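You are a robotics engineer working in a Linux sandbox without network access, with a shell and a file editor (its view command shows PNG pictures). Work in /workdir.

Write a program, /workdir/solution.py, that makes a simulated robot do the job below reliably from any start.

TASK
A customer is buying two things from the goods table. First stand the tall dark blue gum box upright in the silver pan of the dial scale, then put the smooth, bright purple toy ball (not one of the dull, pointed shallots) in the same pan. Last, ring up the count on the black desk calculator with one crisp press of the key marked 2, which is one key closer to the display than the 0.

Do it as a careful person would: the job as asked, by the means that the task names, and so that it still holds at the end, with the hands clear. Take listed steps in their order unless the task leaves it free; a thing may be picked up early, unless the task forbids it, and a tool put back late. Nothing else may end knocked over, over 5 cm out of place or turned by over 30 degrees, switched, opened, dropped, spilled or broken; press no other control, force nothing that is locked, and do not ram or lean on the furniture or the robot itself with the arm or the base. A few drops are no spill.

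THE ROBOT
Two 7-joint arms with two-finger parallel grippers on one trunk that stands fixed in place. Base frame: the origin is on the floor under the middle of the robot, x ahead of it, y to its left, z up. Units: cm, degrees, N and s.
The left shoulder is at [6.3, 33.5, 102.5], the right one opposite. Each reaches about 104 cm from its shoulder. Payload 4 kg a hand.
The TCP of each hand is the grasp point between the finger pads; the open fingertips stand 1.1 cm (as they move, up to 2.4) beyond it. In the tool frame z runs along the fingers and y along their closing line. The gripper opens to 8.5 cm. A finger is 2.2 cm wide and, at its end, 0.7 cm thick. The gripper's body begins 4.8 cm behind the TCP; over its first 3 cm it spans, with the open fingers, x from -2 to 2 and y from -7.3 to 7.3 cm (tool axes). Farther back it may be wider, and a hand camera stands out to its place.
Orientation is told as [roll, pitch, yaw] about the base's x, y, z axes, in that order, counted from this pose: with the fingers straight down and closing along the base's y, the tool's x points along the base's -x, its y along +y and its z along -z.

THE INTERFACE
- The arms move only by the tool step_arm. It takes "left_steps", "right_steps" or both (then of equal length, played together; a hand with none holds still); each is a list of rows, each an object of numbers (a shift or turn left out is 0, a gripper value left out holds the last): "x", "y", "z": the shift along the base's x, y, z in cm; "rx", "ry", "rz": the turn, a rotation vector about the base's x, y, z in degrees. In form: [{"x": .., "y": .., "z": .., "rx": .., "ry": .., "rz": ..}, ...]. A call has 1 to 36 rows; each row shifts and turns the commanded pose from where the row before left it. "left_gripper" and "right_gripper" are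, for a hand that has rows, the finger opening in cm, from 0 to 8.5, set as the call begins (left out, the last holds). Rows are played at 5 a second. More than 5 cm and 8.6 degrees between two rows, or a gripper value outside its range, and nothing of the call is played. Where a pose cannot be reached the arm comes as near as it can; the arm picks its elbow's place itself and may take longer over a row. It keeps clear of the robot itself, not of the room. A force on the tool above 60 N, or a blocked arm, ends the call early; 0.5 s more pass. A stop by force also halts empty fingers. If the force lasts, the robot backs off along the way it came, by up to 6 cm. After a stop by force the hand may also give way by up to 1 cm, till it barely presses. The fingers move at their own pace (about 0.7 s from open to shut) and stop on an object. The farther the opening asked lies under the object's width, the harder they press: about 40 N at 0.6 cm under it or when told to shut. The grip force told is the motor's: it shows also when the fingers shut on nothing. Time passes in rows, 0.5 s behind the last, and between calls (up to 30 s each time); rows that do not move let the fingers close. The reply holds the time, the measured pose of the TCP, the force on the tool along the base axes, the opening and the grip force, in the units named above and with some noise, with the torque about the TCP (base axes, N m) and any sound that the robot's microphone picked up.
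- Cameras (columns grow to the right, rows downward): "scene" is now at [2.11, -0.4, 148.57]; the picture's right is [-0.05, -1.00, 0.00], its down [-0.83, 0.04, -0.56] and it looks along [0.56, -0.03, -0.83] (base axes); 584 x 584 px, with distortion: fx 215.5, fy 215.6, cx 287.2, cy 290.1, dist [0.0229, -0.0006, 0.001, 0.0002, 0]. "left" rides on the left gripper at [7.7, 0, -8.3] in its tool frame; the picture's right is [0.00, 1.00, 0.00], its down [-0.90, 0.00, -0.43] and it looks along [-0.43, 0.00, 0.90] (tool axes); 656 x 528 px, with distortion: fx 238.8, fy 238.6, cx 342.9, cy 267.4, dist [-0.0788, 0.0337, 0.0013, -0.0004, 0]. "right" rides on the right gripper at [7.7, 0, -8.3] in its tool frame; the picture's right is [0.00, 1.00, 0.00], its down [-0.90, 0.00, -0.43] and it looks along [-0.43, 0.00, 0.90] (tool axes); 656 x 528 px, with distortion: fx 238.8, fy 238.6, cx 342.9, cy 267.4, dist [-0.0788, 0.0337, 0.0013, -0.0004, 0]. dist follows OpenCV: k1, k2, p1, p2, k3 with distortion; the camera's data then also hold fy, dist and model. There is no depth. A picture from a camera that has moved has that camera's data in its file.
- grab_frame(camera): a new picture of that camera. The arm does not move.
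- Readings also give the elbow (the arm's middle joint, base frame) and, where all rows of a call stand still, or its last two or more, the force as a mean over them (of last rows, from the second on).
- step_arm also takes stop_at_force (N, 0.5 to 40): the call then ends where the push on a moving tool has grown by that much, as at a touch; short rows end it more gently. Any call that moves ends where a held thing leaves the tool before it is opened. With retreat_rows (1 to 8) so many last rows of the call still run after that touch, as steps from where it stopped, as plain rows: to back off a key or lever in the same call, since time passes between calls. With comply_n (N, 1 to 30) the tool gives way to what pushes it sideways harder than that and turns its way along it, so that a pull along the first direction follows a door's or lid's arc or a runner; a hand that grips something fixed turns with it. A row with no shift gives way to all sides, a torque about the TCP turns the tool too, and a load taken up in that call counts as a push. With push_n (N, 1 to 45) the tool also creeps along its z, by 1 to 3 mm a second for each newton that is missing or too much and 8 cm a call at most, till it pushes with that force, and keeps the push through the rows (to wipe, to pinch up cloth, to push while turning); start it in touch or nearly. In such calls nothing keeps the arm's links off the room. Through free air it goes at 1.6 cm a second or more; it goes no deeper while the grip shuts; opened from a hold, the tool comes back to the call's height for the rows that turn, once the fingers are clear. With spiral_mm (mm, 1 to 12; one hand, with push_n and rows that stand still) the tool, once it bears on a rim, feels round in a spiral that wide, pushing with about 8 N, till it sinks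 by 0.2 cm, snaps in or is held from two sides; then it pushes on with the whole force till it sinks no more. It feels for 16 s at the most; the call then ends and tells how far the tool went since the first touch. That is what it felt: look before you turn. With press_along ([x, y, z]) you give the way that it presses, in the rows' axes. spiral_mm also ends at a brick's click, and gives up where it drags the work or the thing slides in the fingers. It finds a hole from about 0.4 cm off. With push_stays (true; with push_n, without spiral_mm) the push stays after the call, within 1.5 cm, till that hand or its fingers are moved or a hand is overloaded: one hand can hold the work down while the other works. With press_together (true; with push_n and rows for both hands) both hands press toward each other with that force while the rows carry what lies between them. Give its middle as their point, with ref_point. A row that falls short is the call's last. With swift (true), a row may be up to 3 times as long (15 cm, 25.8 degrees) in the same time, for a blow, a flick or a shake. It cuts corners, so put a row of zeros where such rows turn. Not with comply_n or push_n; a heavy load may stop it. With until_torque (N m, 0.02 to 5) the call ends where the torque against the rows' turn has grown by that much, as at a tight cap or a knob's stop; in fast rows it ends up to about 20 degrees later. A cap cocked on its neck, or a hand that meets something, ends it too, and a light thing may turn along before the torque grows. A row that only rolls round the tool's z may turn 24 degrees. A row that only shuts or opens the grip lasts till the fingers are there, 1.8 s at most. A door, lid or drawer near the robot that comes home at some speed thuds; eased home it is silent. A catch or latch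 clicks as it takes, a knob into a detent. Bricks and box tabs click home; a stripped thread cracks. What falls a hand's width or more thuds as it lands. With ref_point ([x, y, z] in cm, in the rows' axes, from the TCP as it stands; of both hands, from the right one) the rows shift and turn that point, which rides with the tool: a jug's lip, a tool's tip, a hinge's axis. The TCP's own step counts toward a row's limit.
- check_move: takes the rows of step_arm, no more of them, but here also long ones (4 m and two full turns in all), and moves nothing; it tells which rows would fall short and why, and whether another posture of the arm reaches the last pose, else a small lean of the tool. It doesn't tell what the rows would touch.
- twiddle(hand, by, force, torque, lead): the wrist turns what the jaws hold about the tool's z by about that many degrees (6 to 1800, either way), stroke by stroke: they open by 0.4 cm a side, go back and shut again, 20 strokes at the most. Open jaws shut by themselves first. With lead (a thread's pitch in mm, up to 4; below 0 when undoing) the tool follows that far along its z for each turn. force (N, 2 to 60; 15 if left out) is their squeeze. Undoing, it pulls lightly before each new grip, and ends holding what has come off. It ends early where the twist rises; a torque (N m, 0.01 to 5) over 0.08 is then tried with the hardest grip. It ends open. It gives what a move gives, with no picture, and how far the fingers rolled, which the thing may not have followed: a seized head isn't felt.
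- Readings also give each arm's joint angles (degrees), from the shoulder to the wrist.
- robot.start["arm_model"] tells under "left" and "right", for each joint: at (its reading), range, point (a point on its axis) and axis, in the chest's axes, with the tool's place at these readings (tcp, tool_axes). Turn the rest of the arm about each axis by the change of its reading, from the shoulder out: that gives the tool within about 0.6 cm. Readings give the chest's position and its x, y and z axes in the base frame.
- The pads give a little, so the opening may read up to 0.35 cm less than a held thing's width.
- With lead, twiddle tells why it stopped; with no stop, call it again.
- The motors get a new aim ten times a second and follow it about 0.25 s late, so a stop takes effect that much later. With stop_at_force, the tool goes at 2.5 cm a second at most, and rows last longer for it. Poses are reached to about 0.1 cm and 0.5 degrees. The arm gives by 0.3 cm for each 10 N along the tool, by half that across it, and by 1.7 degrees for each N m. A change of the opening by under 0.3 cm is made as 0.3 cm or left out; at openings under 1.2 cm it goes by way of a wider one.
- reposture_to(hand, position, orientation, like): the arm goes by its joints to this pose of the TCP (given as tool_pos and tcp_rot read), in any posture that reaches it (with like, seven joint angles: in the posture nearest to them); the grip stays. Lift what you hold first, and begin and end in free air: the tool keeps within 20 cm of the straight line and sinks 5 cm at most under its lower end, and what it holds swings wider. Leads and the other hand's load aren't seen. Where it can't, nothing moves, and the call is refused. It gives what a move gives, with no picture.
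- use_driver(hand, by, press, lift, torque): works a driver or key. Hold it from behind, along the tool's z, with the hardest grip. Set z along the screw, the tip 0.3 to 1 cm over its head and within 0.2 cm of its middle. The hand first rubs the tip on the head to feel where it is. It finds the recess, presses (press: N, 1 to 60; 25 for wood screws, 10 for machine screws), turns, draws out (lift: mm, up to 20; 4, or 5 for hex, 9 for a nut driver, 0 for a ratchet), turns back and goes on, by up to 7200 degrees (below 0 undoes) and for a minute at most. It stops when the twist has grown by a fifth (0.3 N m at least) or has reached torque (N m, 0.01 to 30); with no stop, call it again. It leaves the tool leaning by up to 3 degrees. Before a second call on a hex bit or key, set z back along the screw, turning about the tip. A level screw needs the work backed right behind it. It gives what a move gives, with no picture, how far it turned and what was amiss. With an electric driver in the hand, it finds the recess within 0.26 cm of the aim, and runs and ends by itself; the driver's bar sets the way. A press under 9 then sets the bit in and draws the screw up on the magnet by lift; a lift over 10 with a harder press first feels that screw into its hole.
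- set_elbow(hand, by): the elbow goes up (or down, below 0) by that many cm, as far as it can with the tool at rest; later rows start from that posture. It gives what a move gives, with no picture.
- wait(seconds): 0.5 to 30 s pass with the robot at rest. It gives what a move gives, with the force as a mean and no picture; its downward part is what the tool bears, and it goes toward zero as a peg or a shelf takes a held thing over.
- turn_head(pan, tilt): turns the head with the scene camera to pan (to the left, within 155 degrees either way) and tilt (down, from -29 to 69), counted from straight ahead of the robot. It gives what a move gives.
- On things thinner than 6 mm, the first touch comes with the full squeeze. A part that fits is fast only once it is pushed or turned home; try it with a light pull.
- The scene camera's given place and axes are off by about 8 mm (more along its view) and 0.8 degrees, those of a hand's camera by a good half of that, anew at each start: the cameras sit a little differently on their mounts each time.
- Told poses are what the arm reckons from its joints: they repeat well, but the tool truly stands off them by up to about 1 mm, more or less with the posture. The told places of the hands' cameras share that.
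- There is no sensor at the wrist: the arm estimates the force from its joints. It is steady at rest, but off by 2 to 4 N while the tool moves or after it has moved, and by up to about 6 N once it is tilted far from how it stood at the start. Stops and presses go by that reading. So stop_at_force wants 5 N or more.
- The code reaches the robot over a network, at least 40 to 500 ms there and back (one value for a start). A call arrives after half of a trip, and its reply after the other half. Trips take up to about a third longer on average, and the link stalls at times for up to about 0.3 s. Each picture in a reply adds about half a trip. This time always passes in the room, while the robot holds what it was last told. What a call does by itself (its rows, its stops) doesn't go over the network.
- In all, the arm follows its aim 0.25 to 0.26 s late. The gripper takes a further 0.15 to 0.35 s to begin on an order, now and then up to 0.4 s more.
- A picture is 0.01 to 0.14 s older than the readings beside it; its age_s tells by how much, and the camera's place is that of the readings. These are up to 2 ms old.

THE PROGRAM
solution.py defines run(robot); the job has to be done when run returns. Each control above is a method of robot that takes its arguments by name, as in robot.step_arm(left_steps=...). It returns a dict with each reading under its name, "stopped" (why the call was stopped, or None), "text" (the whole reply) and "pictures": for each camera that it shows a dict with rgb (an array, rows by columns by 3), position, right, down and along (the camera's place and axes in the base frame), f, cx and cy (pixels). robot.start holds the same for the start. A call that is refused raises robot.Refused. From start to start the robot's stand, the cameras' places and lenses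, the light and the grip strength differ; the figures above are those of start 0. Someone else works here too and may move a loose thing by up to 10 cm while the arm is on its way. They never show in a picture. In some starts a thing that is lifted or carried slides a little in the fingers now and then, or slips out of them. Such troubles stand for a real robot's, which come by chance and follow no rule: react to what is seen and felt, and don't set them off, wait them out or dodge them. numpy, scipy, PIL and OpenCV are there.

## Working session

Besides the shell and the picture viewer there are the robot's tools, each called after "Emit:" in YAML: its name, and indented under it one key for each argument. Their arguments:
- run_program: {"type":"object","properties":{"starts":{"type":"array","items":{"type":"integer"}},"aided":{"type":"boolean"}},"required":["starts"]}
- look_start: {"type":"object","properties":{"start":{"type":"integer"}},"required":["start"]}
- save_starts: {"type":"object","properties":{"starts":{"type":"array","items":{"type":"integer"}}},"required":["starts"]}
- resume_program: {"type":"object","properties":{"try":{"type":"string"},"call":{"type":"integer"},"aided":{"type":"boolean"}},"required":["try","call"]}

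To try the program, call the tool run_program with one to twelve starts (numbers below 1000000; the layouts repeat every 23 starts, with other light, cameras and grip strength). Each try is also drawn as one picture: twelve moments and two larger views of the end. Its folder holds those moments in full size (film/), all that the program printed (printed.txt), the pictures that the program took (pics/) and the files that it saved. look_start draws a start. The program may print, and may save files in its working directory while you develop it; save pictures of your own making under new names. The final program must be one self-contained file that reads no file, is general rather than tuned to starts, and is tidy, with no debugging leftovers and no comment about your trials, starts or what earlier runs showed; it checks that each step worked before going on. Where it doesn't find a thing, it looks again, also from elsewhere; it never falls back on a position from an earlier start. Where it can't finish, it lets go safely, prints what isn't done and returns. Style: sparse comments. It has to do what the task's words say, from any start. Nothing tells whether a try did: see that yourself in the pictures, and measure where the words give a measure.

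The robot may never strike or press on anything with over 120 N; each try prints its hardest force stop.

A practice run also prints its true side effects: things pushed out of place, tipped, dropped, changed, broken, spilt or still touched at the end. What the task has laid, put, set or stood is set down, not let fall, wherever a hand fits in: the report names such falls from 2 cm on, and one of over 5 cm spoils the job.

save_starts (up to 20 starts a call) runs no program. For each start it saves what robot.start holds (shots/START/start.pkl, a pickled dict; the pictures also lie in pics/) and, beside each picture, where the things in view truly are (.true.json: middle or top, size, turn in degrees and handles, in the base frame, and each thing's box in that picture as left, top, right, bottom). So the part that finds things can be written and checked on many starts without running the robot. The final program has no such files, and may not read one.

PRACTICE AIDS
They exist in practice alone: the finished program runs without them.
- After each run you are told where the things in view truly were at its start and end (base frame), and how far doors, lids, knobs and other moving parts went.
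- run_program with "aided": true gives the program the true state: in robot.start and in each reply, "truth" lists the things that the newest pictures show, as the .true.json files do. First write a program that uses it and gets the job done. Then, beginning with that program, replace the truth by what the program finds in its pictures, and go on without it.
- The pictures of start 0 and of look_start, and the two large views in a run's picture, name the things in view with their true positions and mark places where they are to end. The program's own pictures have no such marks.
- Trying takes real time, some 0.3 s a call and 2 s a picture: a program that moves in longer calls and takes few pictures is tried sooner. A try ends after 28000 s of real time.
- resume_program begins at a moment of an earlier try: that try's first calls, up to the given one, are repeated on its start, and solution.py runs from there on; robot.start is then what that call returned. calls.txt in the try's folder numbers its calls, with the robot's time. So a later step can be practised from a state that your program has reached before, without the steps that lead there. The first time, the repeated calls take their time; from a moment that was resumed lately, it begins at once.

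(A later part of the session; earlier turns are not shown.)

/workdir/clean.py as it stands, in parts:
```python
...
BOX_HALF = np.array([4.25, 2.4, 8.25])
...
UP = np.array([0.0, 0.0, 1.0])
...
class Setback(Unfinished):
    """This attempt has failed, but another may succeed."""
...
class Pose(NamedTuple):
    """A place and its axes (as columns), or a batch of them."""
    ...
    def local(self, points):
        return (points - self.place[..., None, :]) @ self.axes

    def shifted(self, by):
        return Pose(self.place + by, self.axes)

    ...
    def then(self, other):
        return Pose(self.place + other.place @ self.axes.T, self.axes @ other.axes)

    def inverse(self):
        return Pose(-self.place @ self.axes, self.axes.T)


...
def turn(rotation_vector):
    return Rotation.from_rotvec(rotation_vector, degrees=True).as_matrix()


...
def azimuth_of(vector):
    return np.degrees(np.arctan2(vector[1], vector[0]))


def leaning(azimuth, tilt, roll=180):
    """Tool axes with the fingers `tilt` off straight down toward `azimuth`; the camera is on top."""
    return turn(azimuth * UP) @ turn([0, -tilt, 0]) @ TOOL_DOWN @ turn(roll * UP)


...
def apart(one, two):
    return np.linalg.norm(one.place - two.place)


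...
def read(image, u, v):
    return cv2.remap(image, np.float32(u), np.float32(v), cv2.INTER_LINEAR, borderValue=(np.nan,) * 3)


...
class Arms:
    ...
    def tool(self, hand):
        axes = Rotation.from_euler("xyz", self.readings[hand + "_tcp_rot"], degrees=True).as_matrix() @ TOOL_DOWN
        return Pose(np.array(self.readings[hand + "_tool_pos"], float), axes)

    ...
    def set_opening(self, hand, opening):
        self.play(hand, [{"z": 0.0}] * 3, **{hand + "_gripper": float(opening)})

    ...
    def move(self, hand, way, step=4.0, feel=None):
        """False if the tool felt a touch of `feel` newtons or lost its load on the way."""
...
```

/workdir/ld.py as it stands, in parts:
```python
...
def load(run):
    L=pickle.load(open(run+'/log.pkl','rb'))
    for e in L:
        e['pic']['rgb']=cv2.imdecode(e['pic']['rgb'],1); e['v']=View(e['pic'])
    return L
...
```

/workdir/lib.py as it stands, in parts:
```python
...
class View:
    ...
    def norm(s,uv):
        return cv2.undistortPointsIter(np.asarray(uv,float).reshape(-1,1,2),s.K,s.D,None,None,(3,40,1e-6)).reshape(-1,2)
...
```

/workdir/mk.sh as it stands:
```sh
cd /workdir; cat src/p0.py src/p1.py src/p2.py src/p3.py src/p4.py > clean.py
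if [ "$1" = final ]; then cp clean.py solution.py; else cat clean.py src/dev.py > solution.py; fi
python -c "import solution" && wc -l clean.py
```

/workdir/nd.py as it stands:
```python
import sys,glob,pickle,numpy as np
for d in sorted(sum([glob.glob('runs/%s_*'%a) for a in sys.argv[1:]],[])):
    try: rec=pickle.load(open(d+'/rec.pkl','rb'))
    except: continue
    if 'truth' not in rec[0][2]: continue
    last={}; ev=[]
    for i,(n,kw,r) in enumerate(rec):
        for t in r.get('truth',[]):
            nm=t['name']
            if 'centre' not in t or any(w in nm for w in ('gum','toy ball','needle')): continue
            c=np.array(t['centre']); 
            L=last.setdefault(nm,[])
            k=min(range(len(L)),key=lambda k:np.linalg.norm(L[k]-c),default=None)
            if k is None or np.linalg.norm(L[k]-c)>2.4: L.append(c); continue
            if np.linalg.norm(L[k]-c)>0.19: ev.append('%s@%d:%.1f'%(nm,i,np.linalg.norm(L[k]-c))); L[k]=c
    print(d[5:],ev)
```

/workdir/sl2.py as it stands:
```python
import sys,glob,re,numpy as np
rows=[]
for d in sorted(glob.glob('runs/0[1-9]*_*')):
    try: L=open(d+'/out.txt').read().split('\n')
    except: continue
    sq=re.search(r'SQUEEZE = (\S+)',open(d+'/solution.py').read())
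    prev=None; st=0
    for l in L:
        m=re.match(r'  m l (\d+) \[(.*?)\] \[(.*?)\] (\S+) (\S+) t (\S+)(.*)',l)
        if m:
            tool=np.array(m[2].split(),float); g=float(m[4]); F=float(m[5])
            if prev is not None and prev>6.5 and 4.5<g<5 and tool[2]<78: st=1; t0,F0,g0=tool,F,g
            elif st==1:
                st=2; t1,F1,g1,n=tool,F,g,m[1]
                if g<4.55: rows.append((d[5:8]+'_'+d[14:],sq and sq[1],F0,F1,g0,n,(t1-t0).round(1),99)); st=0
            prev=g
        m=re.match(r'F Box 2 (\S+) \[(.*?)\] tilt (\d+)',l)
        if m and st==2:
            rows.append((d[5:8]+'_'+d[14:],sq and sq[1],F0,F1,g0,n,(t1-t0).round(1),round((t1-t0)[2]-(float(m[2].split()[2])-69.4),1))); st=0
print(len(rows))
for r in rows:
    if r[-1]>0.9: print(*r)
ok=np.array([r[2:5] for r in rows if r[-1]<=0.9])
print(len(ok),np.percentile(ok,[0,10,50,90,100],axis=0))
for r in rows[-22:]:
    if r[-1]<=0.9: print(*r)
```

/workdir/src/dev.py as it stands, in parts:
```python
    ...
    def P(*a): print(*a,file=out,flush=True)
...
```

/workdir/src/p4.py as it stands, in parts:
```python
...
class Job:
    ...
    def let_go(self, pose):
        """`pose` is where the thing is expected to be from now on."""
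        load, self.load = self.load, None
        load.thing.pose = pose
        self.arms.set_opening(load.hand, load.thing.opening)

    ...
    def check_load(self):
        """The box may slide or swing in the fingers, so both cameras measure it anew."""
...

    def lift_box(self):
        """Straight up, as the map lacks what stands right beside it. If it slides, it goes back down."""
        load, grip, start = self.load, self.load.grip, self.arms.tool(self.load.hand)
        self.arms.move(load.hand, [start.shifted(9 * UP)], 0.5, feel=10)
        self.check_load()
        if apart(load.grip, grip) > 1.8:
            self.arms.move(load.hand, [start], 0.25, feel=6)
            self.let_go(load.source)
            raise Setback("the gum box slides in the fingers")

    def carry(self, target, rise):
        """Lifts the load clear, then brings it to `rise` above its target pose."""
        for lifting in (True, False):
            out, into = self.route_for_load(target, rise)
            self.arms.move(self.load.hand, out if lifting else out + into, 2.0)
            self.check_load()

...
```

Emit:
run_program:
  starts: [416,415,420,360,107,118,316,318]
  aided: true

```text
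start 416: the program ran to its end; ended at 260 s after 124 calls; force stops 0; side effects: none; picture: runs/045_start416/film.png
truly, at the start (base frame, cm): mint gum box middle [82.3, -2.1, 69.7], turned -133.0 degrees; scale pan middle [72.9, -19.8, 89.7], turned -135.0 degrees; toy ball middle [57.4, -15.2, 63.2], turned -137.0 degrees; calculator two key middle [85.5, 18.6, 63.4], slid to -0.0 (shut 0.0, open 0.2)
truly, at the end (base frame, cm): mint gum box middle [73.3, -19.3, 95.6], turned -131.0 degrees; scale pan middle [72.9, -19.8, 89.6], turned -135.0 degrees; toy ball middle [69.6, -23.0, 89.0], turned -145.0 degrees; calculator two key middle [85.5, 18.6, 63.4], slid to -0.0 (shut 0.0, open 0.2); price card middle [72.9, -19.8, 87.3], its own corners [[72.7, -14.5, 87.3], [68.2, -22.3, 87.3], [73.0, -25.1, 87.3], [77.6, -17.3, 87.3]], 100% lying open
truly, parts that move: calculator two key slides from 0 (shut) to 2 (open) mm: -0 at the start, -0 to -0 on the way, -0 at the end; scale needle turns from -60 (shut) to 420 (open) degrees: -0.1 at the start, -0.1 to 18.2 on the way, 11.1 at the end; calculator clear key slides from 0 (shut) to 2 (open) mm: -0 at the start, -0 to -0 on the way, -0 at the end; calculator zero key slides from 0 (shut) to 2 (open) mm: -0 at the start, -0 to -0 on the way, -0 at the end; calculator equals key slides from 0 (shut) to 2 (open) mm: -0 at the start, -0 to -0 on the way, -0 at the end; calculator plus key slides from 0 (shut) to 2 (open) mm: -0 at the start, -0 to -0 on the way, -0 at the end; scale platform slides from -2 (shut) to 16 (open) mm: -0 at the start, -0 to -0 on the way, -0 at the end; zero screw turns from -90 (shut) to 90 (open) degrees: -0 at the start, -0 to -0 on the way, -0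 at the end

start 415: the program ran to its end; ended at 241 s after 121 calls; force stops 0; side effects: none; picture: runs/045_start415/film.png
truly, at the start (base frame, cm): mint gum box middle [79.9, -3.7, 69.7], turned -131.0 degrees; scale pan middle [71.1, -21.8, 89.7], turned -133.0 degrees; toy ball middle [55.4, -17.7, 63.2], turned -135.0 degrees; calculator two key middle [82.3, 17.1, 63.4], slid to -0.0 (shut 0.0, open 0.2)
truly, at the end (base frame, cm): mint gum box middle [71.1, -21.0, 95.6], turned -132.0 degrees; scale pan middle [71.1, -21.8, 89.6], turned -133.0 degrees; toy ball middle [67.9, -25.6, 89.0], turned -134.0 degrees; calculator two key middle [82.3, 17.1, 63.4], slid to -0.0 (shut 0.0, open 0.2); price card middle [70.8, -21.6, 87.3], its own corners [[70.6, -16.3, 87.3], [66.1, -24.1, 87.3], [70.9, -26.9, 87.3], [75.5, -19.2, 87.3]], 100% lying open
truly, parts that move: calculator two key slides from 0 (shut) to 2 (open) mm: -0 at the start, -0 to -0 on the way, -0 at the end; scale needle turns from -60 (shut) to 420 (open) degrees: -0.1 at the start, -0.1 to 16.4 on the way, 11 at the end; calculator clear key slides from 0 (shut) to 2 (open) mm: -0 at the start, -0 to -0 on the way, -0 at the end; calculator zero key slides from 0 (shut) to 2 (open) mm: -0 at the start, -0 to -0 on the way, -0 at the end; calculator one key slides from 0 (shut) to 2 (open) mm: -0 at the start, -0 to -0 on the way, -0 at the end; calculator equals key slides from 0 (shut) to 2 (open) mm: -0 at the start, -0 to -0 on the way, -0 at the end; calculator plus key slides from 0 (shut) to 2 (open) mm: -0 at the start, -0 to -0 on the way, -0 at the end; scale platform slides from -2 (shut) to 16 (open) mm: -0 at the start, -0 to -0 on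 the way, -0 at the end

start 420: the program ran to its end; ended at 222 s after 122 calls; force stops 0; side effects: none; picture: runs/045_start420/film.png
truly, at the start (base frame, cm): mint gum box middle [83.7, 3.9, 69.7], turned -125.0 degrees; scale pan middle [76.6, -14.9, 89.7], turned -127.0 degrees; toy ball middle [60.6, -12.3, 63.2], turned -129.0 degrees; calculator two key middle [84.2, 24.8, 63.4], slid to -0.0 (shut 0.0, open 0.2)
truly, at the end (base frame, cm): mint gum box middle [77.1, -14.4, 95.6], turned -122.0 degrees; scale pan middle [76.6, -14.9, 89.6], turned -127.0 degrees; toy ball middle [73.3, -19.8, 89.0], turned -141.0 degrees; calculator two key middle [84.2, 24.8, 63.4], slid to -0.0 (shut 0.0, open 0.2)
truly, parts that move: calculator two key slides from 0 (shut) to 2 (open) mm: -0 at the start, -0 to -0 on the way, -0 at the end; scale needle turns from -60 (shut) to 420 (open) degrees: -0.1 at the start, -0.1 to 17.8 on the way, 11 at the end; calculator clear key slides from 0 (shut) to 2 (open) mm: -0 at the start, -0 to -0 on the way, -0 at the end; calculator plus key slides from 0 (shut) to 2 (open) mm: -0 at the start, -0 to -0 on the way, -0 at the end; calculator equals key slides from 0 (shut) to 2 (open) mm: -0 at the start, -0 to -0 on the way, -0 at the end; scale platform slides from -2 (shut) to 16 (open) mm: -0 at the start, -0 to -0 on the way, -0 at the end; calculator zero key slides from 0 (shut) to 2 (open) mm: -0 at the start, -0 to -0 on the way, -0 at the end; calculator minus key slides from 0 (shut) to 2 (open) mm: -0 at the start, -0 to -0 on the way, -0 at the end

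start 360: the program ran to its end; ended at 218 s after 121 calls; force stops 0; side effects: none; picture: runs/045_start360/film.png
truly, at the start (base frame, cm): mint gum box middle [76.5, 6.5, 69.7], turned -124.0 degrees; scale pan middle [69.9, -12.4, 89.7], turned -126.0 degrees; toy ball middle [53.8, -10.3, 63.2], turned -128.0 degrees; calculator two key middle [76.6, 27.5, 63.4], slid to -0.0 (shut 0.0, open 0.2); price card middle [69.9, -12.4, 87.4], its own corners [[69.0, -7.2, 87.3], [65.6, -15.6, 87.3], [70.8, -17.7, 87.3], [74.2, -9.3, 87.3]], 100% lying open
truly, at the end (base frame, cm): mint gum box middle [70.2, -11.9, 95.6], turned -122.0 degrees; scale pan middle [69.9, -12.5, 89.6], turned -126.0 degrees; toy ball middle [66.6, -16.3, 89.0], turned -136.0 degrees; calculator two key middle [76.6, 27.5, 63.4], slid to -0.0 (shut 0.0, open 0.2)
truly, parts that move: calculator two key slides from 0 (shut) to 2 (open) mm: -0 at the start, -0 to -0 on the way, -0 at the end; scale needle turns from -60 (shut) to 420 (open) degrees: -0.1 at the start, -0.1 to 17.2 on the way, 11 at the end; ribbed bucket handle turns from 0 (shut) to 120 (open) degrees: -0 at the start, -0 to -0 on the way, -0 at the end; calculator plus key slides from 0 (shut) to 2 (open) mm: -0 at the start, -0 to -0 on the way, -0 at the end; calculator equals key slides from 0 (shut) to 2 (open) mm: -0 at the start, -0 to -0 on the way, -0 at the end; scale platform slides from -2 (shut) to 16 (open) mm: -0 at the start, -0 to -0 on the way, -0 at the end; calculator zero key slides from 0 (shut) to 2 (open) mm: -0 at the start, -0 to -0 on the way, -0 at the end; zero screw turns from -90 (shut) to 90 (open) degrees: -0 at the start, -0 to -0 on the way, -0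 at the end

start 107: the program ran to its end; ended at 217 s after 119 calls; force stops 0; side effects: none; picture: runs/045_start107/film.png
truly, at the start (base frame, cm): mint gum box middle [76.5, 6.5, 69.7], turned -124.0 degrees; scale pan middle [69.9, -12.5, 89.7], turned -126.0 degrees; toy ball middle [53.8, -10.3, 63.2], turned -128.0 degrees; calculator two key middle [76.6, 27.4, 63.4], slid to -0.0 (shut 0.0, open 0.2); price card middle [69.9, -12.5, 87.4], its own corners [[69.0, -7.2, 87.3], [65.6, -15.6, 87.3], [70.8, -17.7, 87.3], [74.2, -9.3, 87.3]], 100% lying open
truly, at the end (base frame, cm): mint gum box middle [70.4, -11.9, 95.6], turned -122.0 degrees; scale pan middle [69.9, -12.5, 89.6], turned -126.0 degrees; toy ball middle [66.5, -16.7, 89.0], turned -148.0 degrees; calculator two key middle [76.6, 27.5, 63.4], slid to -0.0 (shut 0.0, open 0.2)
truly, parts that move: calculator two key slides from 0 (shut) to 2 (open) mm: -0 at the start, -0 to -0 on the way, -0 at the end; scale needle turns from -60 (shut) to 420 (open) degrees: -0.1 at the start, -0.1 to 17.6 on the way, 11.1 at the end; ribbed bucket handle turns from 0 (shut) to 120 (open) degrees: -0 at the start, -0 to -0 on the way, -0 at the end; calculator plus key slides from 0 (shut) to 2 (open) mm: -0 at the start, -0 to -0 on the way, -0 at the end; calculator equals key slides from 0 (shut) to 2 (open) mm: -0 at the start, -0 to -0 on the way, -0 at the end; scale platform slides from -2 (shut) to 16 (open) mm: -0 at the start, -0 to -0 on the way, -0 at the end; zero screw turns from -90 (shut) to 90 (open) degrees: -0 at the start, -0 to -0 on the way, -0 at the end; salt heap slides from -77 (shut) to 6 (open) mm: -0.1 at the start, -0.1 to -0.1 on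 the way, -0.1 at the end

start 118: the program ran to its end; ended at 385 s after 178 calls; force stops 0; side effects: none; picture: runs/045_start118/film.png
truly, at the start (base frame, cm): mint gum box middle [82.3, 5.5, 69.7], turned -125.0 degrees; scale pan middle [75.5, -13.4, 89.7], turned -127.0 degrees; toy ball middle [59.5, -11.1, 63.2], turned -129.0 degrees; calculator two key middle [82.5, 26.5, 63.4], slid to -0.0 (shut 0.0, open 0.2); price card middle [75.5, -13.4, 87.4], its own corners [[74.7, -8.2, 87.3], [71.2, -16.5, 87.3], [76.4, -18.6, 87.3], [79.9, -10.3, 87.3]], 100% lying open
truly, at the end (base frame, cm): mint gum box middle [76.0, -13.0, 95.6], turned -123.0 degrees; scale pan middle [75.6, -13.4, 89.6], turned -127.0 degrees; toy ball middle [72.1, -18.3, 89.0], turned -131.0 degrees; calculator two key middle [82.5, 26.5, 63.4], slid to -0.0 (shut 0.0, open 0.2)
truly, parts that move: calculator two key slides from 0 (shut) to 2 (open) mm: -0 at the start, -0 to -0 on the way, -0 at the end; scale needle turns from -60 (shut) to 420 (open) degrees: -0.1 at the start, -0.1 to 16 on the way, 11 at the end; calculator plus key slides from 0 (shut) to 2 (open) mm: -0 at the start, -0 to -0 on the way, -0 at the end; calculator equals key slides from 0 (shut) to 2 (open) mm: -0 at the start, -0 to -0 on the way, -0 at the end; scale platform slides from -2 (shut) to 16 (open) mm: -0 at the start, -0 to -0 on the way, -0 at the end; calculator zero key slides from 0 (shut) to 2 (open) mm: -0 at the start, -0 to -0 on the way, -0 at the end; zero screw turns from -90 (shut) to 90 (open) degrees: -0 at the start, -0 to -0 on the way, -0 at the end; salt heap slides from -77 (shut) to 6 (open) mm: -0.1 at the start, -0.1 to -0.1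 on the way, -0.1 at the end

start 316: the program ran to its end; ended at 244 s after 120 calls; force stops 0; side effects: none; picture: runs/045_start316/film.png
truly, at the start (base frame, cm): mint gum box middle [80.4, 1.7, 69.7], turned -126.0 degrees; scale pan middle [73.0, -17.0, 89.7], turned -128.0 degrees; toy ball middle [57.1, -14.2, 63.2], turned -130.0 degrees; calculator two key middle [81.2, 22.6, 63.4], slid to -0.0 (shut 0.0, open 0.2); price card middle [73.0, -17.0, 87.4], its own corners [[72.3, -11.8, 87.3], [68.6, -20.0, 87.3], [73.7, -22.3, 87.3], [77.4, -14.1, 87.3]], 100% lying open
truly, at the end (base frame, cm): mint gum box middle [73.5, -16.5, 95.6], turned -127.0 degrees; scale pan middle [73.0, -17.0, 89.6], turned -128.0 degrees; toy ball middle [69.3, -20.2, 89.0], turned -145.0 degrees; calculator two key middle [81.3, 22.6, 63.4], slid to -0.0 (shut 0.0, open 0.2)
truly, parts that move: calculator two key slides from 0 (shut) to 2 (open) mm: -0 at the start, -0 to -0 on the way, -0 at the end; scale needle turns from -60 (shut) to 420 (open) degrees: -0.1 at the start, -0.1 to 16 on the way, 11 at the end; calculator clear key slides from 0 (shut) to 2 (open) mm: -0 at the start, -0 to -0 on the way, -0 at the end; calculator zero key slides from 0 (shut) to 2 (open) mm: -0 at the start, -0 to -0 on the way, -0 at the end; calculator plus key slides from 0 (shut) to 2 (open) mm: -0 at the start, -0 to -0 on the way, -0 at the end; calculator equals key slides from 0 (shut) to 2 (open) mm: -0 at the start, -0 to -0 on the way, -0 at the end; scale platform slides from -2 (shut) to 16 (open) mm: -0 at the start, -0 to -0 on the way, -0 at the end; zero screw turns from -90 (shut) to 90 (open) degrees: -0 at the start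, -0 to -0 on the way, -0 at the end

start 318: the program ran to its end; ended at 212 s after 121 calls; force stops 0; side effects: none; picture: runs/045_start318/film.png
truly, at the start (base frame, cm): mint gum box middle [79.0, -9.3, 69.7], turned -135.0 degrees; scale pan middle [69.1, -26.7, 89.7], turned -137.0 degrees; toy ball middle [53.7, -21.6, 63.2], turned -139.0 degrees; calculator two key middle [82.9, 11.3, 63.4], slid to -0.0 (shut 0.0, open 0.2)
truly, at the end (base frame, cm): mint gum box middle [69.6, -26.3, 95.6], turned -135.0 degrees; scale pan middle [69.1, -26.7, 89.6], turned -137.0 degrees; toy ball middle [64.2, -30.8, 89.0], turned -171.0 degrees; calculator two key middle [82.9, 11.3, 63.4], slid to -0.0 (shut 0.0, open 0.2); price card middle [69.2, -26.9, 87.3], its own corners [[69.3, -21.6, 87.3], [64.4, -29.1, 87.3], [69.1, -32.2, 87.3], [74.0, -24.6, 87.3]], 100% lying open; zero screw middle [75.4, -33.4, 78.4], turned to -0.0 degrees (shut -90.0, open 90.0)
truly, parts that move: calculator two key slides from 0 (shut) to 2 (open) mm: -0 at the start, -0 to -0 on the way, -0 at the end; scale needle turns from -60 (shut) to 420 (open) degrees: -0.1 at the start, -0.1 to 16.9 on the way, 11 at the end; calculator clear key slides from 0 (shut) to 2 (open) mm: -0 at the start, -0 to -0 on the way, -0 at the end; calculator one key slides from 0 (shut) to 2 (open) mm: -0 at the start, -0 to -0 on the way, -0 at the end; calculator zero key slides from 0 (shut) to 2 (open) mm: -0 at the start, -0 to -0 on the way, -0 at the end; calculator four key slides from 0 (shut) to 2 (open) mm: -0 at the start, -0 to -0 on the way, -0 at the end; calculator equals key slides from 0 (shut) to 2 (open) mm: -0 at the start, -0 to -0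 on the way, -0 at the end; calculator plus key slides from 0 (shut) to 2 (open) mm: -0 at the start, -0 to -0 on the way, -0 at the end
```

```bash
cd /workdir && export OMP_NUM_THREADS=1; python nd.py 045; python sl2.py | grep '^045'; grep -H '^S \|^D' runs/045*/out.txt | cut -c14-; grep -m1 -A16 '^R 54' runs/045_start118/out.txt | cut -c1-200
```

```text
045_start107 []
045_start118 ['soap carton@109:0.2']
045_start316 []
045_start318 ['price card@68:0.2']
045_start360 []
045_start415 ['price card@69:0.3']
045_start416 []
045_start420 []
045_118 0.38 12.2 12.9 4.76 18 [0.  0.1 9. ] 4.2
045_107 0.38 17.6 17.1 4.69 18 [ 0.1 -0.1  9.1] 0.1
045_118 0.38 12.7 12.5 4.72 18 [0.  0.1 8.8] -0.1
045_316 0.38 16.2 16.1 4.74 18 [-0.1  0.1  8.9] 0.3
045_318 0.38 11.6 12.4 4.74 18 [0.  0.  8.9] 0.1
045_360 0.38 12.0 12.3 4.73 18 [0.1 0.  9.1] 0.1
045_415 0.38 17.1 17.1 4.72 18 [0.  0.  8.9] -0.1
045_416 0.38 14.4 14.1 4.72 18 [-0.1 -0.1  9. ] 0.0
045_420 0.38 14.2 13.6 4.72 18 [-0.1 -0.1  8.9] -0.1
t107/out.txt:D 0
t107/out.txt:D 2
t118/out.txt:S the gum box slides in the fingers
t118/out.txt:S the right arm did not reach its pose
t118/out.txt:S the right arm did not reach its pose
t118/out.txt:D 0
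t118/out.txt:D 2
t316/out.txt:D 0
t316/out.txt:D 2
t318/out.txt:D 0
t318/out.txt:D 2
t360/out.txt:S the right arm did not reach its pose
t360/out.txt:D 0
t360/out.txt:D 2
t415/out.txt:D 0
t415/out.txt:D 2
t416/out.txt:D 0
t416/out.txt:D 2
t420/out.txt:D 0
t420/out.txt:D 2
R 54 8 ('left', '[79.3 7.5 72.6]', 'az -33 tilt 56', '[-0.8 0.6 8.5]', 'gap 0.51')
R 9 3 ('left', '[ 73.1 -11.  98.3]', 'az -33 tilt 56', '[0. 0. 4.]', 'gap 0.00')
  m l 3 [ 56. 28. 110.] [-52  28 -37  97 -51  63 110] 7.03 0.0 t 94.6 
  m l 12 [78.4 8. 81. ] [  14   57    4   90 -137   30  150] 7.03 0.1 t 98.8 
F Box 1 0.92 [82.1 5.6 69.8] tilt 0 err [-0.2 0.1 0.1] 0
F Box 1 0.94 [82.2 5.6 69.5] tilt 0 err [-0.1 0.1 -0.2] 0
  m l 19 [79.5 7.6 72.2] [  16   69    7   84 -141   35  153] 7.03 0.1 t 104.5 
  m l 3 [79.5 7.6 72.2] [  16   68    7   84 -141   35  153] 4.76 12.2 t 106.5 
  m l 18 [79.5 7.7 81.2] [  13   58    3   87 -133   28  148] 4.72 12.9 t 111.1 
F Box 2 0.30 [81.8 6.1 74.2] tilt 1 err [ 0.  0.1 -0.5] 0
F Box 2 0.32 [83.5 4.8 73.3] tilt 11 err [ 1.7 -1.2 -1.4] 0
F Box 2 0.32 [83.5 4.9 73.4] tilt 11 err [ 1.7 -1.1 -1.3] 0
  m l 36 [79.5 7.6 76.9] [  15   63    5   86 -138   32  151] 4.72 13.7 t 117.8 stopped in row 20 (left hand): the force on the tool changed by as much as 
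  m l 3 [79.5 7.6 76.9] [  15   63    5   86 -138   32  151] 7.0 0.0 t 120.0 
S the gum box slides in the fingers
  m l 15 [ 55.9 28.1 110.1] [-24  22   4  99 -66  78 120] 7.0 0.1 t 124.4 
U left [-66  38 -63  97 -34  52  97] None
```

```bash
cd /workdir && export OMP_NUM_THREADS=1; python - <<'E'
import pickle,cv2,glob,numpy as np
from clean import *
d='runs/045_start118'
rec=pickle.load(open(d+'/rec.pkl','rb'))
T={}
for n,kw,r in rec[:52]:
    for t in r.get('truth',[]): T[t['name']]=t
b=T['mint gum box']; B=Pose(np.array(b['centre']),turn((b['yaw']+90)*UP)) if 'yaw' in b else print(b)
for k,t in T.items():
    if 'centre' in t and np.linalg.norm(np.array(t['centre'])[:2]-B.place[:2])<24 and not any(w in k for w in ('key','shallot','card')): print(k,B.local(np.array([t['centre']]))[0].round(1),t.get('size'))
ims=[]
for i in range(49,60):
    n,kw,r=rec[i]
    t=[t for t in r.get('truth',[]) if 'gum' in t['name']]
    print(i,n,r.get('left_ft_force'),t and (B.local(np.array([t[0]['centre']]))[0].round(1),t[0].get('tilt'),t[0]['yaw']))
    for c,p in r['pictures'].items():
        if n=='grab_frame' and c=='left': ims.append(cv2.imdecode(p['rgb'],1)[:420,130:550,::-1])
n,cloud,*_=pickle.load(open(sorted(glob.glob(d+'/map*.pkl'))[0],'rb'))
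L=B.local(cloud[:n]); im=np.full((420,420,3),255,np.uint8)
for x,y,z in L[np.argsort(L[:,2])]:
    if z>-7: cv2.circle(im,(int(260-y*9),int(290-x*9)),1,[int(v) for v in cv2.applyColorMap(np.uint8([[np.clip((z+8)*6.5,0,255)]]),cv2.COLORMAP_JET)[0,0]],-1)
cv2.rectangle(im,(int(260-2.4*9),int(290-4.25*9)),(int(260+2.4*9),int(290+4.25*9)),(0,0,0),1)
cv2.imwrite('v/a.png',np.hstack(ims+[im]))
E
```

```text
mint gum box [0. 0. 0.] [4.8, 8.5, 16.5]
scale pan [  5.3 -19.4  20. ] [25.4, 25.4, 5.5]
scale needle [ -3.7 -18.3   4.6] None
jug [-15.2 -13.3   1.7] [15.4, 12.0, 19.8]
ginger jar lid [10.8 -3.7 11.9] [9.2, 9.1, 3.0]
dial scale [  5.4 -18.7   2.9] [17.8, 20.8, 22.2]
ribbed bucket lid [13.1 17.9 23.5] [34.4, 34.4, 7.9]
soap carton [-7.6  5.9 -4.7] [9.0, 4.0, 7.0]
ginger jar [10.8 -3.7  2.4] [10.4, 10.4, 21.3]
vanilla sugar pouch [-10.4  -3.   -7.4] None
scale platform [  5.3 -19.4  16.5] None
49 step_arm [-1.4, -0.9, 0.0] (array([0., 0., 0.]), 0, -125.0)
50 grab_frame None (array([0., 0., 0.]), 0, -125.0)
51 step_arm [-1.0, 0.2, 0.2] (array([0., 0., 0.]), 0, -125.0)
52 step_arm [-1.5, -0.5, 0.5] (array([0. , 0.1, 0.1]), 0, -125.0)
53 step_arm [-1.2, -0.8, -3.8] (array([-0.8,  0.2,  5. ]), 0, -125.0)
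54 grab_frame None (array([-0.8,  0.2,  5. ]), 0, -125.0)
55 grab_frame None (array([-0.7,  0.1,  5. ]), 0, -125.0)
56 step_arm [-0.8, 0.4, -0.8] (array([-0.7,  0.1,  0.1]), 1, -124.0)
57 step_arm [-1.3, 1.1, 0.3] (array([-0.8,  0.1,  0. ]), 0, -124.0)
58 step_arm [-0.5, -0.1, -0.4] (array([-0.8,  0.1,  0. ]), 0, -124.0)
59 reposture_to [-1.6, -1.4, 0.0] (array([-0.8,  0.1,  0. ]), 0, -124.0)
```

View /workdir/v/a.png

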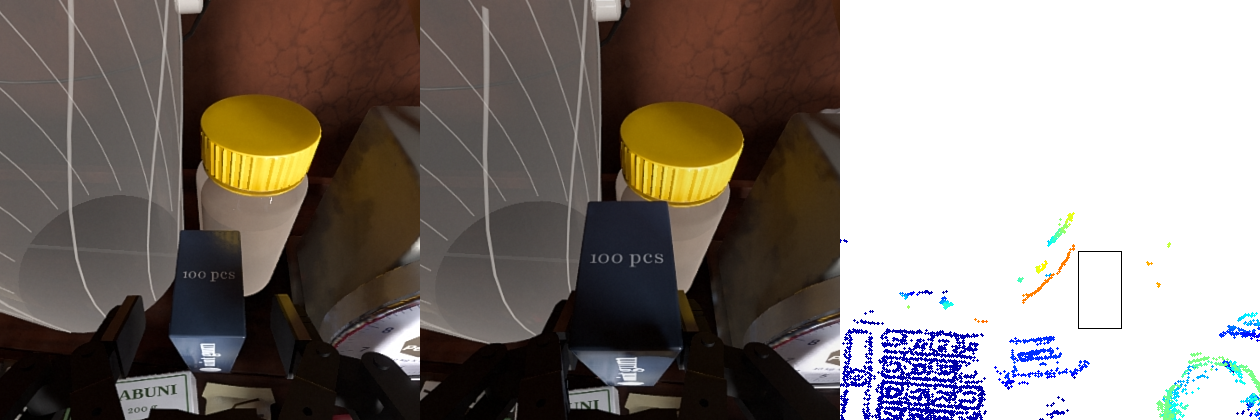

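```bash
cd /workdir && cat > solution.py <<'E'
def run(robot):
    def show(tag, r):
        t = [t for t in robot.grab_frame(camera="left")["truth"] if "gum" in t["name"]]
        print(tag, r["clock"], r["left_tool_pos"][2], r["left_ft_force"], r["left_grip_width"], r["left_grip_force"], t and (t[0]["centre"], t[0].get("tilt")), (r["stopped"] or "")[:90])
    for n in (4, 2, 2, 2, 2, 2, 2, 2):
        show(n, robot.step_arm(left_steps=[dict(z=0.5)] * n, stop_at_force=10))
E
```

```text
(no output)
```

Emit:
resume_program:
  try: "045_start118"
  call: 52
  aided: true

```text
start 118: the program ran to its end; ended at 124 s after 16 calls; force stops 0; side effects: gum box is still touched; picture: runs/046_start118/film.png
truly, at the start (base frame, cm): mint gum box middle [82.3, 5.5, 69.7], turned -125.0 degrees; scale pan middle [75.5, -13.4, 89.7], turned -127.0 degrees; toy ball middle [59.5, -11.1, 63.2], turned -129.0 degrees; calculator two key middle [82.5, 26.5, 63.4], slid to -0.0 (shut 0.0, open 0.2); price card middle [75.5, -13.4, 87.4], its own corners [[74.7, -8.2, 87.3], [71.2, -16.5, 87.3], [76.4, -18.6, 87.3], [79.9, -10.3, 87.3]], 100% lying open
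truly, at the end (base frame, cm): mint gum box middle [81.7, 6.1, 75.2], turned -125.0 degrees; scale pan middle [75.5, -13.4, 89.7], turned -127.0 degrees; toy ball middle [59.5, -11.1, 63.2], turned -129.0 degrees; calculator two key middle [82.5, 26.5, 63.4], slid to -0.0 (shut 0.0, open 0.2); ginger jar lid middle [89.0, -3.7, 81.6], turned -129.0 degrees; soap carton middle [79.3, 14.8, 65.0], turned -119.0 degrees; ginger jar middle [89.0, -3.7, 72.1], turned -129.0 degrees; scale needle middle [68.8, -7.4, 74.3], turned to -0.1 degrees (shut -60.0, open 420.0); jug middle [62.2, 3.3, 71.4], turned -17.0 degrees; vanilla sugar pouch middle [72.0, 9.0, 62.3]; scale platform middle [75.5, -13.4, 86.2], slid to -0.0 (shut -0.2, open 1.6); shallot middle [73.7, 17.7, 62.9], turned 81.0 degrees; price card middle [75.5, -13.4, 87.4], its own corners [[74.7, -8.2, 87.3], [71.2, -16.5, 87.3], [76.4, -18.6, 87.3], [79.9, -10.3, 87.3]], 100% lying open; dial scale middle [76.0, -12.9, 72.6], turned -127.0 degrees; shallot middle [67.4, 15.4, 63.1], turned 11.0 degrees; calculator equals key middle [82.9, 22.4, 63.4], slid to -0.0 (shut 0.0, open 0.2)
truly, parts that move: calculator two key slides from 0 (shut) to 2 (open) mm: -0 at the start, -0 to -0 on the way, -0 at the end; scale needle turns from -60 (shut) to 420 (open) degrees: -0.1 at the start, -0.1 to -0.1 on the way, -0.1 at the end; calculator plus key slides from 0 (shut) to 2 (open) mm: -0 at the start, -0 to -0 on the way, -0 at the end; calculator equals key slides from 0 (shut) to 2 (open) mm: -0 at the start, -0 to -0 on the way, -0 at the end; calculator zero key slides from 0 (shut) to 2 (open) mm: -0 at the start, -0 to -0 on the way, -0 at the end; scale platform slides from -2 (shut) to 16 (open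) mm: -0 at the start, -0 to -0 on the way, -0 at the end
4 108.8 74.11 [0.1, -1.2, -3.6] 4.72 12.5 ([82.1, 5.9, 69.9], 0) 
2 111.1 75.38 [-1.4, -1.8, 2.1] 4.72 13.9 ([81.8, 6.0, 69.8], 0) 
2 113.0 76.07 [-0.2, 0.1, -2.8] 4.72 13.3 ([81.7, 6.1, 70.6], 0) 
2 115.0 77.22 [0.1, 1.3, -2.7] 4.72 13.2 ([81.8, 6.0, 71.6], 0) 
2 116.9 78.19 [-0.7, 0.1, -2.9] 4.72 13.2 ([81.7, 6.1, 72.3], 1) 
2 118.9 79.22 [0.5, 0.3, -3.1] 4.72 13.1 ([81.7, 6.1, 73.3], 1) 
2 121.0 80.17 [-0.9, -0.8, -2.9] 4.72 13.2 ([81.7, 6.1, 74.2], 1) 
2 123.0 81.18 [-0.7, -1.5, -2.9] 4.72 13.0 ([81.7, 6.1, 75.2], 1)
```

```bash
cd /workdir && cat > exp_g.py <<'E'


def run(robot):
    import time
    A = Arms(robot); h = "left"; rng = np.random.default_rng(int(time.time()))
    def box():
        t = [t for t in robot.grab_frame(camera=h)["truth"] if "gum" in t["name"]][0]
        return Pose(np.array(t["centre"]), turn((t["yaw"] + 90) * UP)), t["tilt"]
    home, _ = box(); B = home; out = open("g.txt", "w")
    for k in range(110):
        tilt = rng.choice([56, 62]); db = rng.uniform(-0.5, 0.4); dy = rng.uniform(-0.25, 0.25); da = rng.uniform(-3, 3); sq = rng.choice([0.38, 0.38, 0.5])
        below = rng.uniform(4.5, 5.7)
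        bite = 2.3 * np.sin(np.radians(tilt)) - 1.95 * np.cos(np.radians(tilt)) + db
        G = Pose(B.place + B.axes @ (bite - BOX_HALF[0], dy, BOX_HALF[2] - below), leaning(azimuth_of(B.axes[:, 0]) + da, tilt))
        A.move(h, [G], 0.5); A.set_opening(h, 4.8 - sq); r0 = A.readings; T = A.tool(h)
        A.move(h, [T.shifted(3 * UP)], 0.75); P, tl = box(); T1 = A.tool(h)
        s = (P.place - B.place - (T1.place - T.place)) @ B.axes
        print(k, tilt, *np.round([db, dy, da, sq, below, r0["left_grip_width"], r0["left_grip_force"], *s, tl], 2), file=out, flush=True)
        flat = Pose(P.place, P.axes); back = home.then(flat.inverse()).then(T1)
        A.move(h, [back.shifted(0.3 * UP), back.shifted(-0.05 * UP)], 0.6); A.set_opening(h, 7.0)
        B, tl = box()
        if tl > 5 or apart(B, home) > 2: break
    print(k)
E
cat clean.py exp_g.py > solution.py
```

```text
(no output)
```

Emit:
resume_program:
  try: "045_start118"
  call: 51
  aided: true

```text
start 118: the program ran to its end; ended at 1337 s after 771 calls; force stops 0; side effects: none; picture: runs/047_start118/film.png
truly, at the start (base frame, cm): mint gum box middle [82.3, 5.5, 69.7], turned -125.0 degrees; scale pan middle [75.5, -13.4, 89.7], turned -127.0 degrees; toy ball middle [59.5, -11.1, 63.2], turned -129.0 degrees; calculator two key middle [82.5, 26.5, 63.4], slid to -0.0 (shut 0.0, open 0.2); price card middle [75.5, -13.4, 87.4], its own corners [[74.7, -8.2, 87.3], [71.2, -16.5, 87.3], [76.4, -18.6, 87.3], [79.9, -10.3, 87.3]], 100% lying open
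truly, at the end (base frame, cm): mint gum box middle [82.4, 5.5, 69.7], turned -125.0 degrees; scale pan middle [75.5, -13.4, 89.7], turned -127.0 degrees; toy ball middle [59.5, -11.1, 63.2], turned -129.0 degrees; soap carton middle [79.3, 14.8, 65.0], turned -119.0 degrees; vanilla sugar pouch middle [72.0, 9.0, 62.3]; ginger jar middle [89.0, -3.7, 72.1], turned -129.0 degrees; shallot middle [73.7, 17.7, 62.9], turned 81.0 degrees; ginger jar lid middle [89.0, -3.7, 81.6], turned -129.0 degrees; calculator plus key middle [85.0, 20.7, 63.4], slid to -0.0 (shut 0.0, open 0.2); jug middle [62.2, 3.3, 71.4], turned -17.0 degrees; shallot middle [67.4, 15.4, 63.1], turned 11.0 degrees; shallot middle [69.7, 18.4, 63.0], turned -59.0 degrees; scale needle middle [68.8, -7.4, 74.3], turned to -0.1 degrees (shut -60.0, open 420.0); shallot middle [72.1, 21.3, 62.9], turned -129.0 degrees; dial scale middle [76.0, -12.9, 72.6], turned -127.0 degrees; calculator times key middle [88.7, 25.2, 63.4], slid to -0.0 (shut 0.0, open 0.2)
truly, parts that move: calculator two key slides from 0 (shut) to 2 (open) mm: -0 at the start, -0 to -0 on the way, -0 at the end; scale needle turns from -60 (shut) to 420 (open) degrees: -0.1 at the start, -0.1 to -0.1 on the way, -0.1 at the end; calculator plus key slides from 0 (shut) to 2 (open) mm: -0 at the start, -0 to -0 on the way, -0 at the end; calculator equals key slides from 0 (shut) to 2 (open) mm: -0 at the start, -0 to -0 on the way, -0 at the end; calculator zero key slides from 0 (shut) to 2 (open) mm: -0 at the start, -0 to -0 on the way, -0 at the end; calculator minus key slides from 0 (shut) to 2 (open) mm: -0 at the start, -0 to -0 on the way, -0 at the end; calculator times key slides from 0 (shut) to 2 (open) mm: -0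 at the start, -0 to -0 on the way, -0 at the end
109
```

```bash
cd /workdir && sh mk.sh final && cat > ga.py <<'E'
import sys,glob,numpy as np
np.set_printoptions(suppress=True,linewidth=200,precision=2)
g=np.vstack([np.loadtxt(f) for a in sys.argv[1:] for f in sorted(glob.glob('runs/%s_*/g.txt'%a))])
bad=(g[:,11]<-0.5)
print(len(g),bad.sum()); print('k tilt db dy da sq below width F sx sy sz tilt'); print(g[bad][:30])
for sq in np.unique(g[:,5]): m=g[:,5]==sq; print(sq,m.sum(),bad[m].sum(),np.percentile(g[m,8],[0,50,100]),np.percentile(g[m,7],[0,50,100]))
E
python ga.py 047
```

```text
1247 clean.py
110 20
k tilt db dy da sq below width F sx sy sz tilt
[[ 0.   62.    0.15 -0.15  0.7   0.5   4.92  4.72 16.1  -0.48 -0.02 -2.15  0.  ]
 [ 6.   62.   -0.31 -0.03 -1.25  0.5   5.62  4.72 16.7  -0.57 -0.12 -2.35  0.  ]
 [ 7.   56.   -0.42 -0.17 -2.5   0.5   4.51  4.72 16.8  -0.46 -0.24 -1.97  0.  ]
 [ 8.   62.   -0.19  0.14 -2.61  0.38  5.44  4.72 13.   -0.4   0.07 -1.86  0.  ]
 [ 9.   62.   -0.02 -0.04  2.04  0.38  5.17  4.76 12.9  -0.35  0.06 -2.26  0.  ]
 [20.   62.   -0.33  0.13 -1.33  0.38  5.03  4.76 12.5  -0.85  0.09 -3.1   0.  ]
 [27.   56.    0.38 -0.21  2.8   0.5   4.81  4.72 16.   -0.89 -0.11 -3.32  0.  ]
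 [43.   62.   -0.06  0.2  -1.43  0.38  5.08  4.76 12.9  -0.94  0.19 -3.09  0.  ]
 [51.   62.   -0.29 -0.09  1.74  0.5   4.58  4.72 16.   -0.78 -0.02 -2.89  0.  ]
 [54.   56.    0.05  0.2   1.61  0.38  5.39  4.72 12.7  -0.43  0.28 -1.93  0.  ]
 [57.   62.   -0.2   0.14 -0.22  0.38  4.89  4.76 12.5  -0.31  0.18 -1.81  0.  ]
 [58.   62.   -0.32  0.09 -2.12  0.5   4.85  4.72 16.8  -0.58  0.13 -2.02  0.  ]
 [61.   56.   -0.5   0.04  0.23  0.38  5.06  4.76 13.2  -0.55  0.09 -2.37  0.  ]
 [65.   56.   -0.3   0.21  1.31  0.5   5.53  4.72 16.5  -1.05  0.18 -3.06  0.  ]
 [69.   56.   -0.2  -0.03 -2.07  0.38  4.57  4.76 12.8  -0.73 -0.08 -2.6   0.  ]
 [74.   62.   -0.44 -0.13 -2.16  0.38  5.15  4.72 13.   -0.39 -0.23 -1.97  0.  ]
 [77.   62.   -0.18  0.18 -0.04  0.38  4.68  4.72 13.   -0.62  0.15 -3.11  0.  ]
 [83.   62.    0.14 -0.22 -1.38  0.5   5.63  4.72 16.5  -0.5  -0.26 -2.99  1.  ]
 [90.   62.   -0.03  0.12 -2.92  0.38  4.64  4.76 12.6  -0.87  0.05 -3.09  1.  ]
 [99.   62.    0.14  0.18 -2.4   0.38  5.01  4.72 13.3  -0.33  0.14 -1.73  0.  ]]
0.38 73 12 [11.7 12.8 13.9] [4.72 4.76 4.76]
0.5 37 8 [15.9 16.5 19.7] [4.72 4.72 4.76]
```

```bash
cd /workdir && python - <<'E'
s=open('src/p4.py').read()
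a=s.index('    def lift_box(self):'); b=s.index('    def carry(self, target, rise):')
s=s[:a]+'''    def lift_box(self):
        """Straight up, as the map lacks what stands right beside it. If it slides, it goes back down."""
        load, grip, start = self.load, self.load.grip, self.arms.tool(self.load.hand)
        for rise in (4, 9):
            self.arms.move(load.hand, [start.shifted(rise * UP)], 0.5, feel=10)
            self.check_load()
            if apart(load.grip, grip) > 1.8:
                self.arms.move(load.hand, [start], 0.25, feel=6)
                self.let_go(load.source)
                raise Setback("the gum box slides in the fingers")

'''+s[b:]
open('src/p4.py','w').write(s)
E
sh mk.sh final; grep -n "lift" solution.py
```

```text
1248 clean.py
1038:                lifted = Pose(np.r_[grasp.pose.place[:2], above.place[2]], grasp.pose.axes)
1039:                if self.arms.reaches(grasp.hand, [grasp.standoff(), grasp.pose, lifted, above, place.pose]):
1089:    def lift_box(self):
1102:        for lifting in (True, False):
1104:            self.arms.move(self.load.hand, out if lifting else out + into, 2.0)
1152:            self.lift_box()
```

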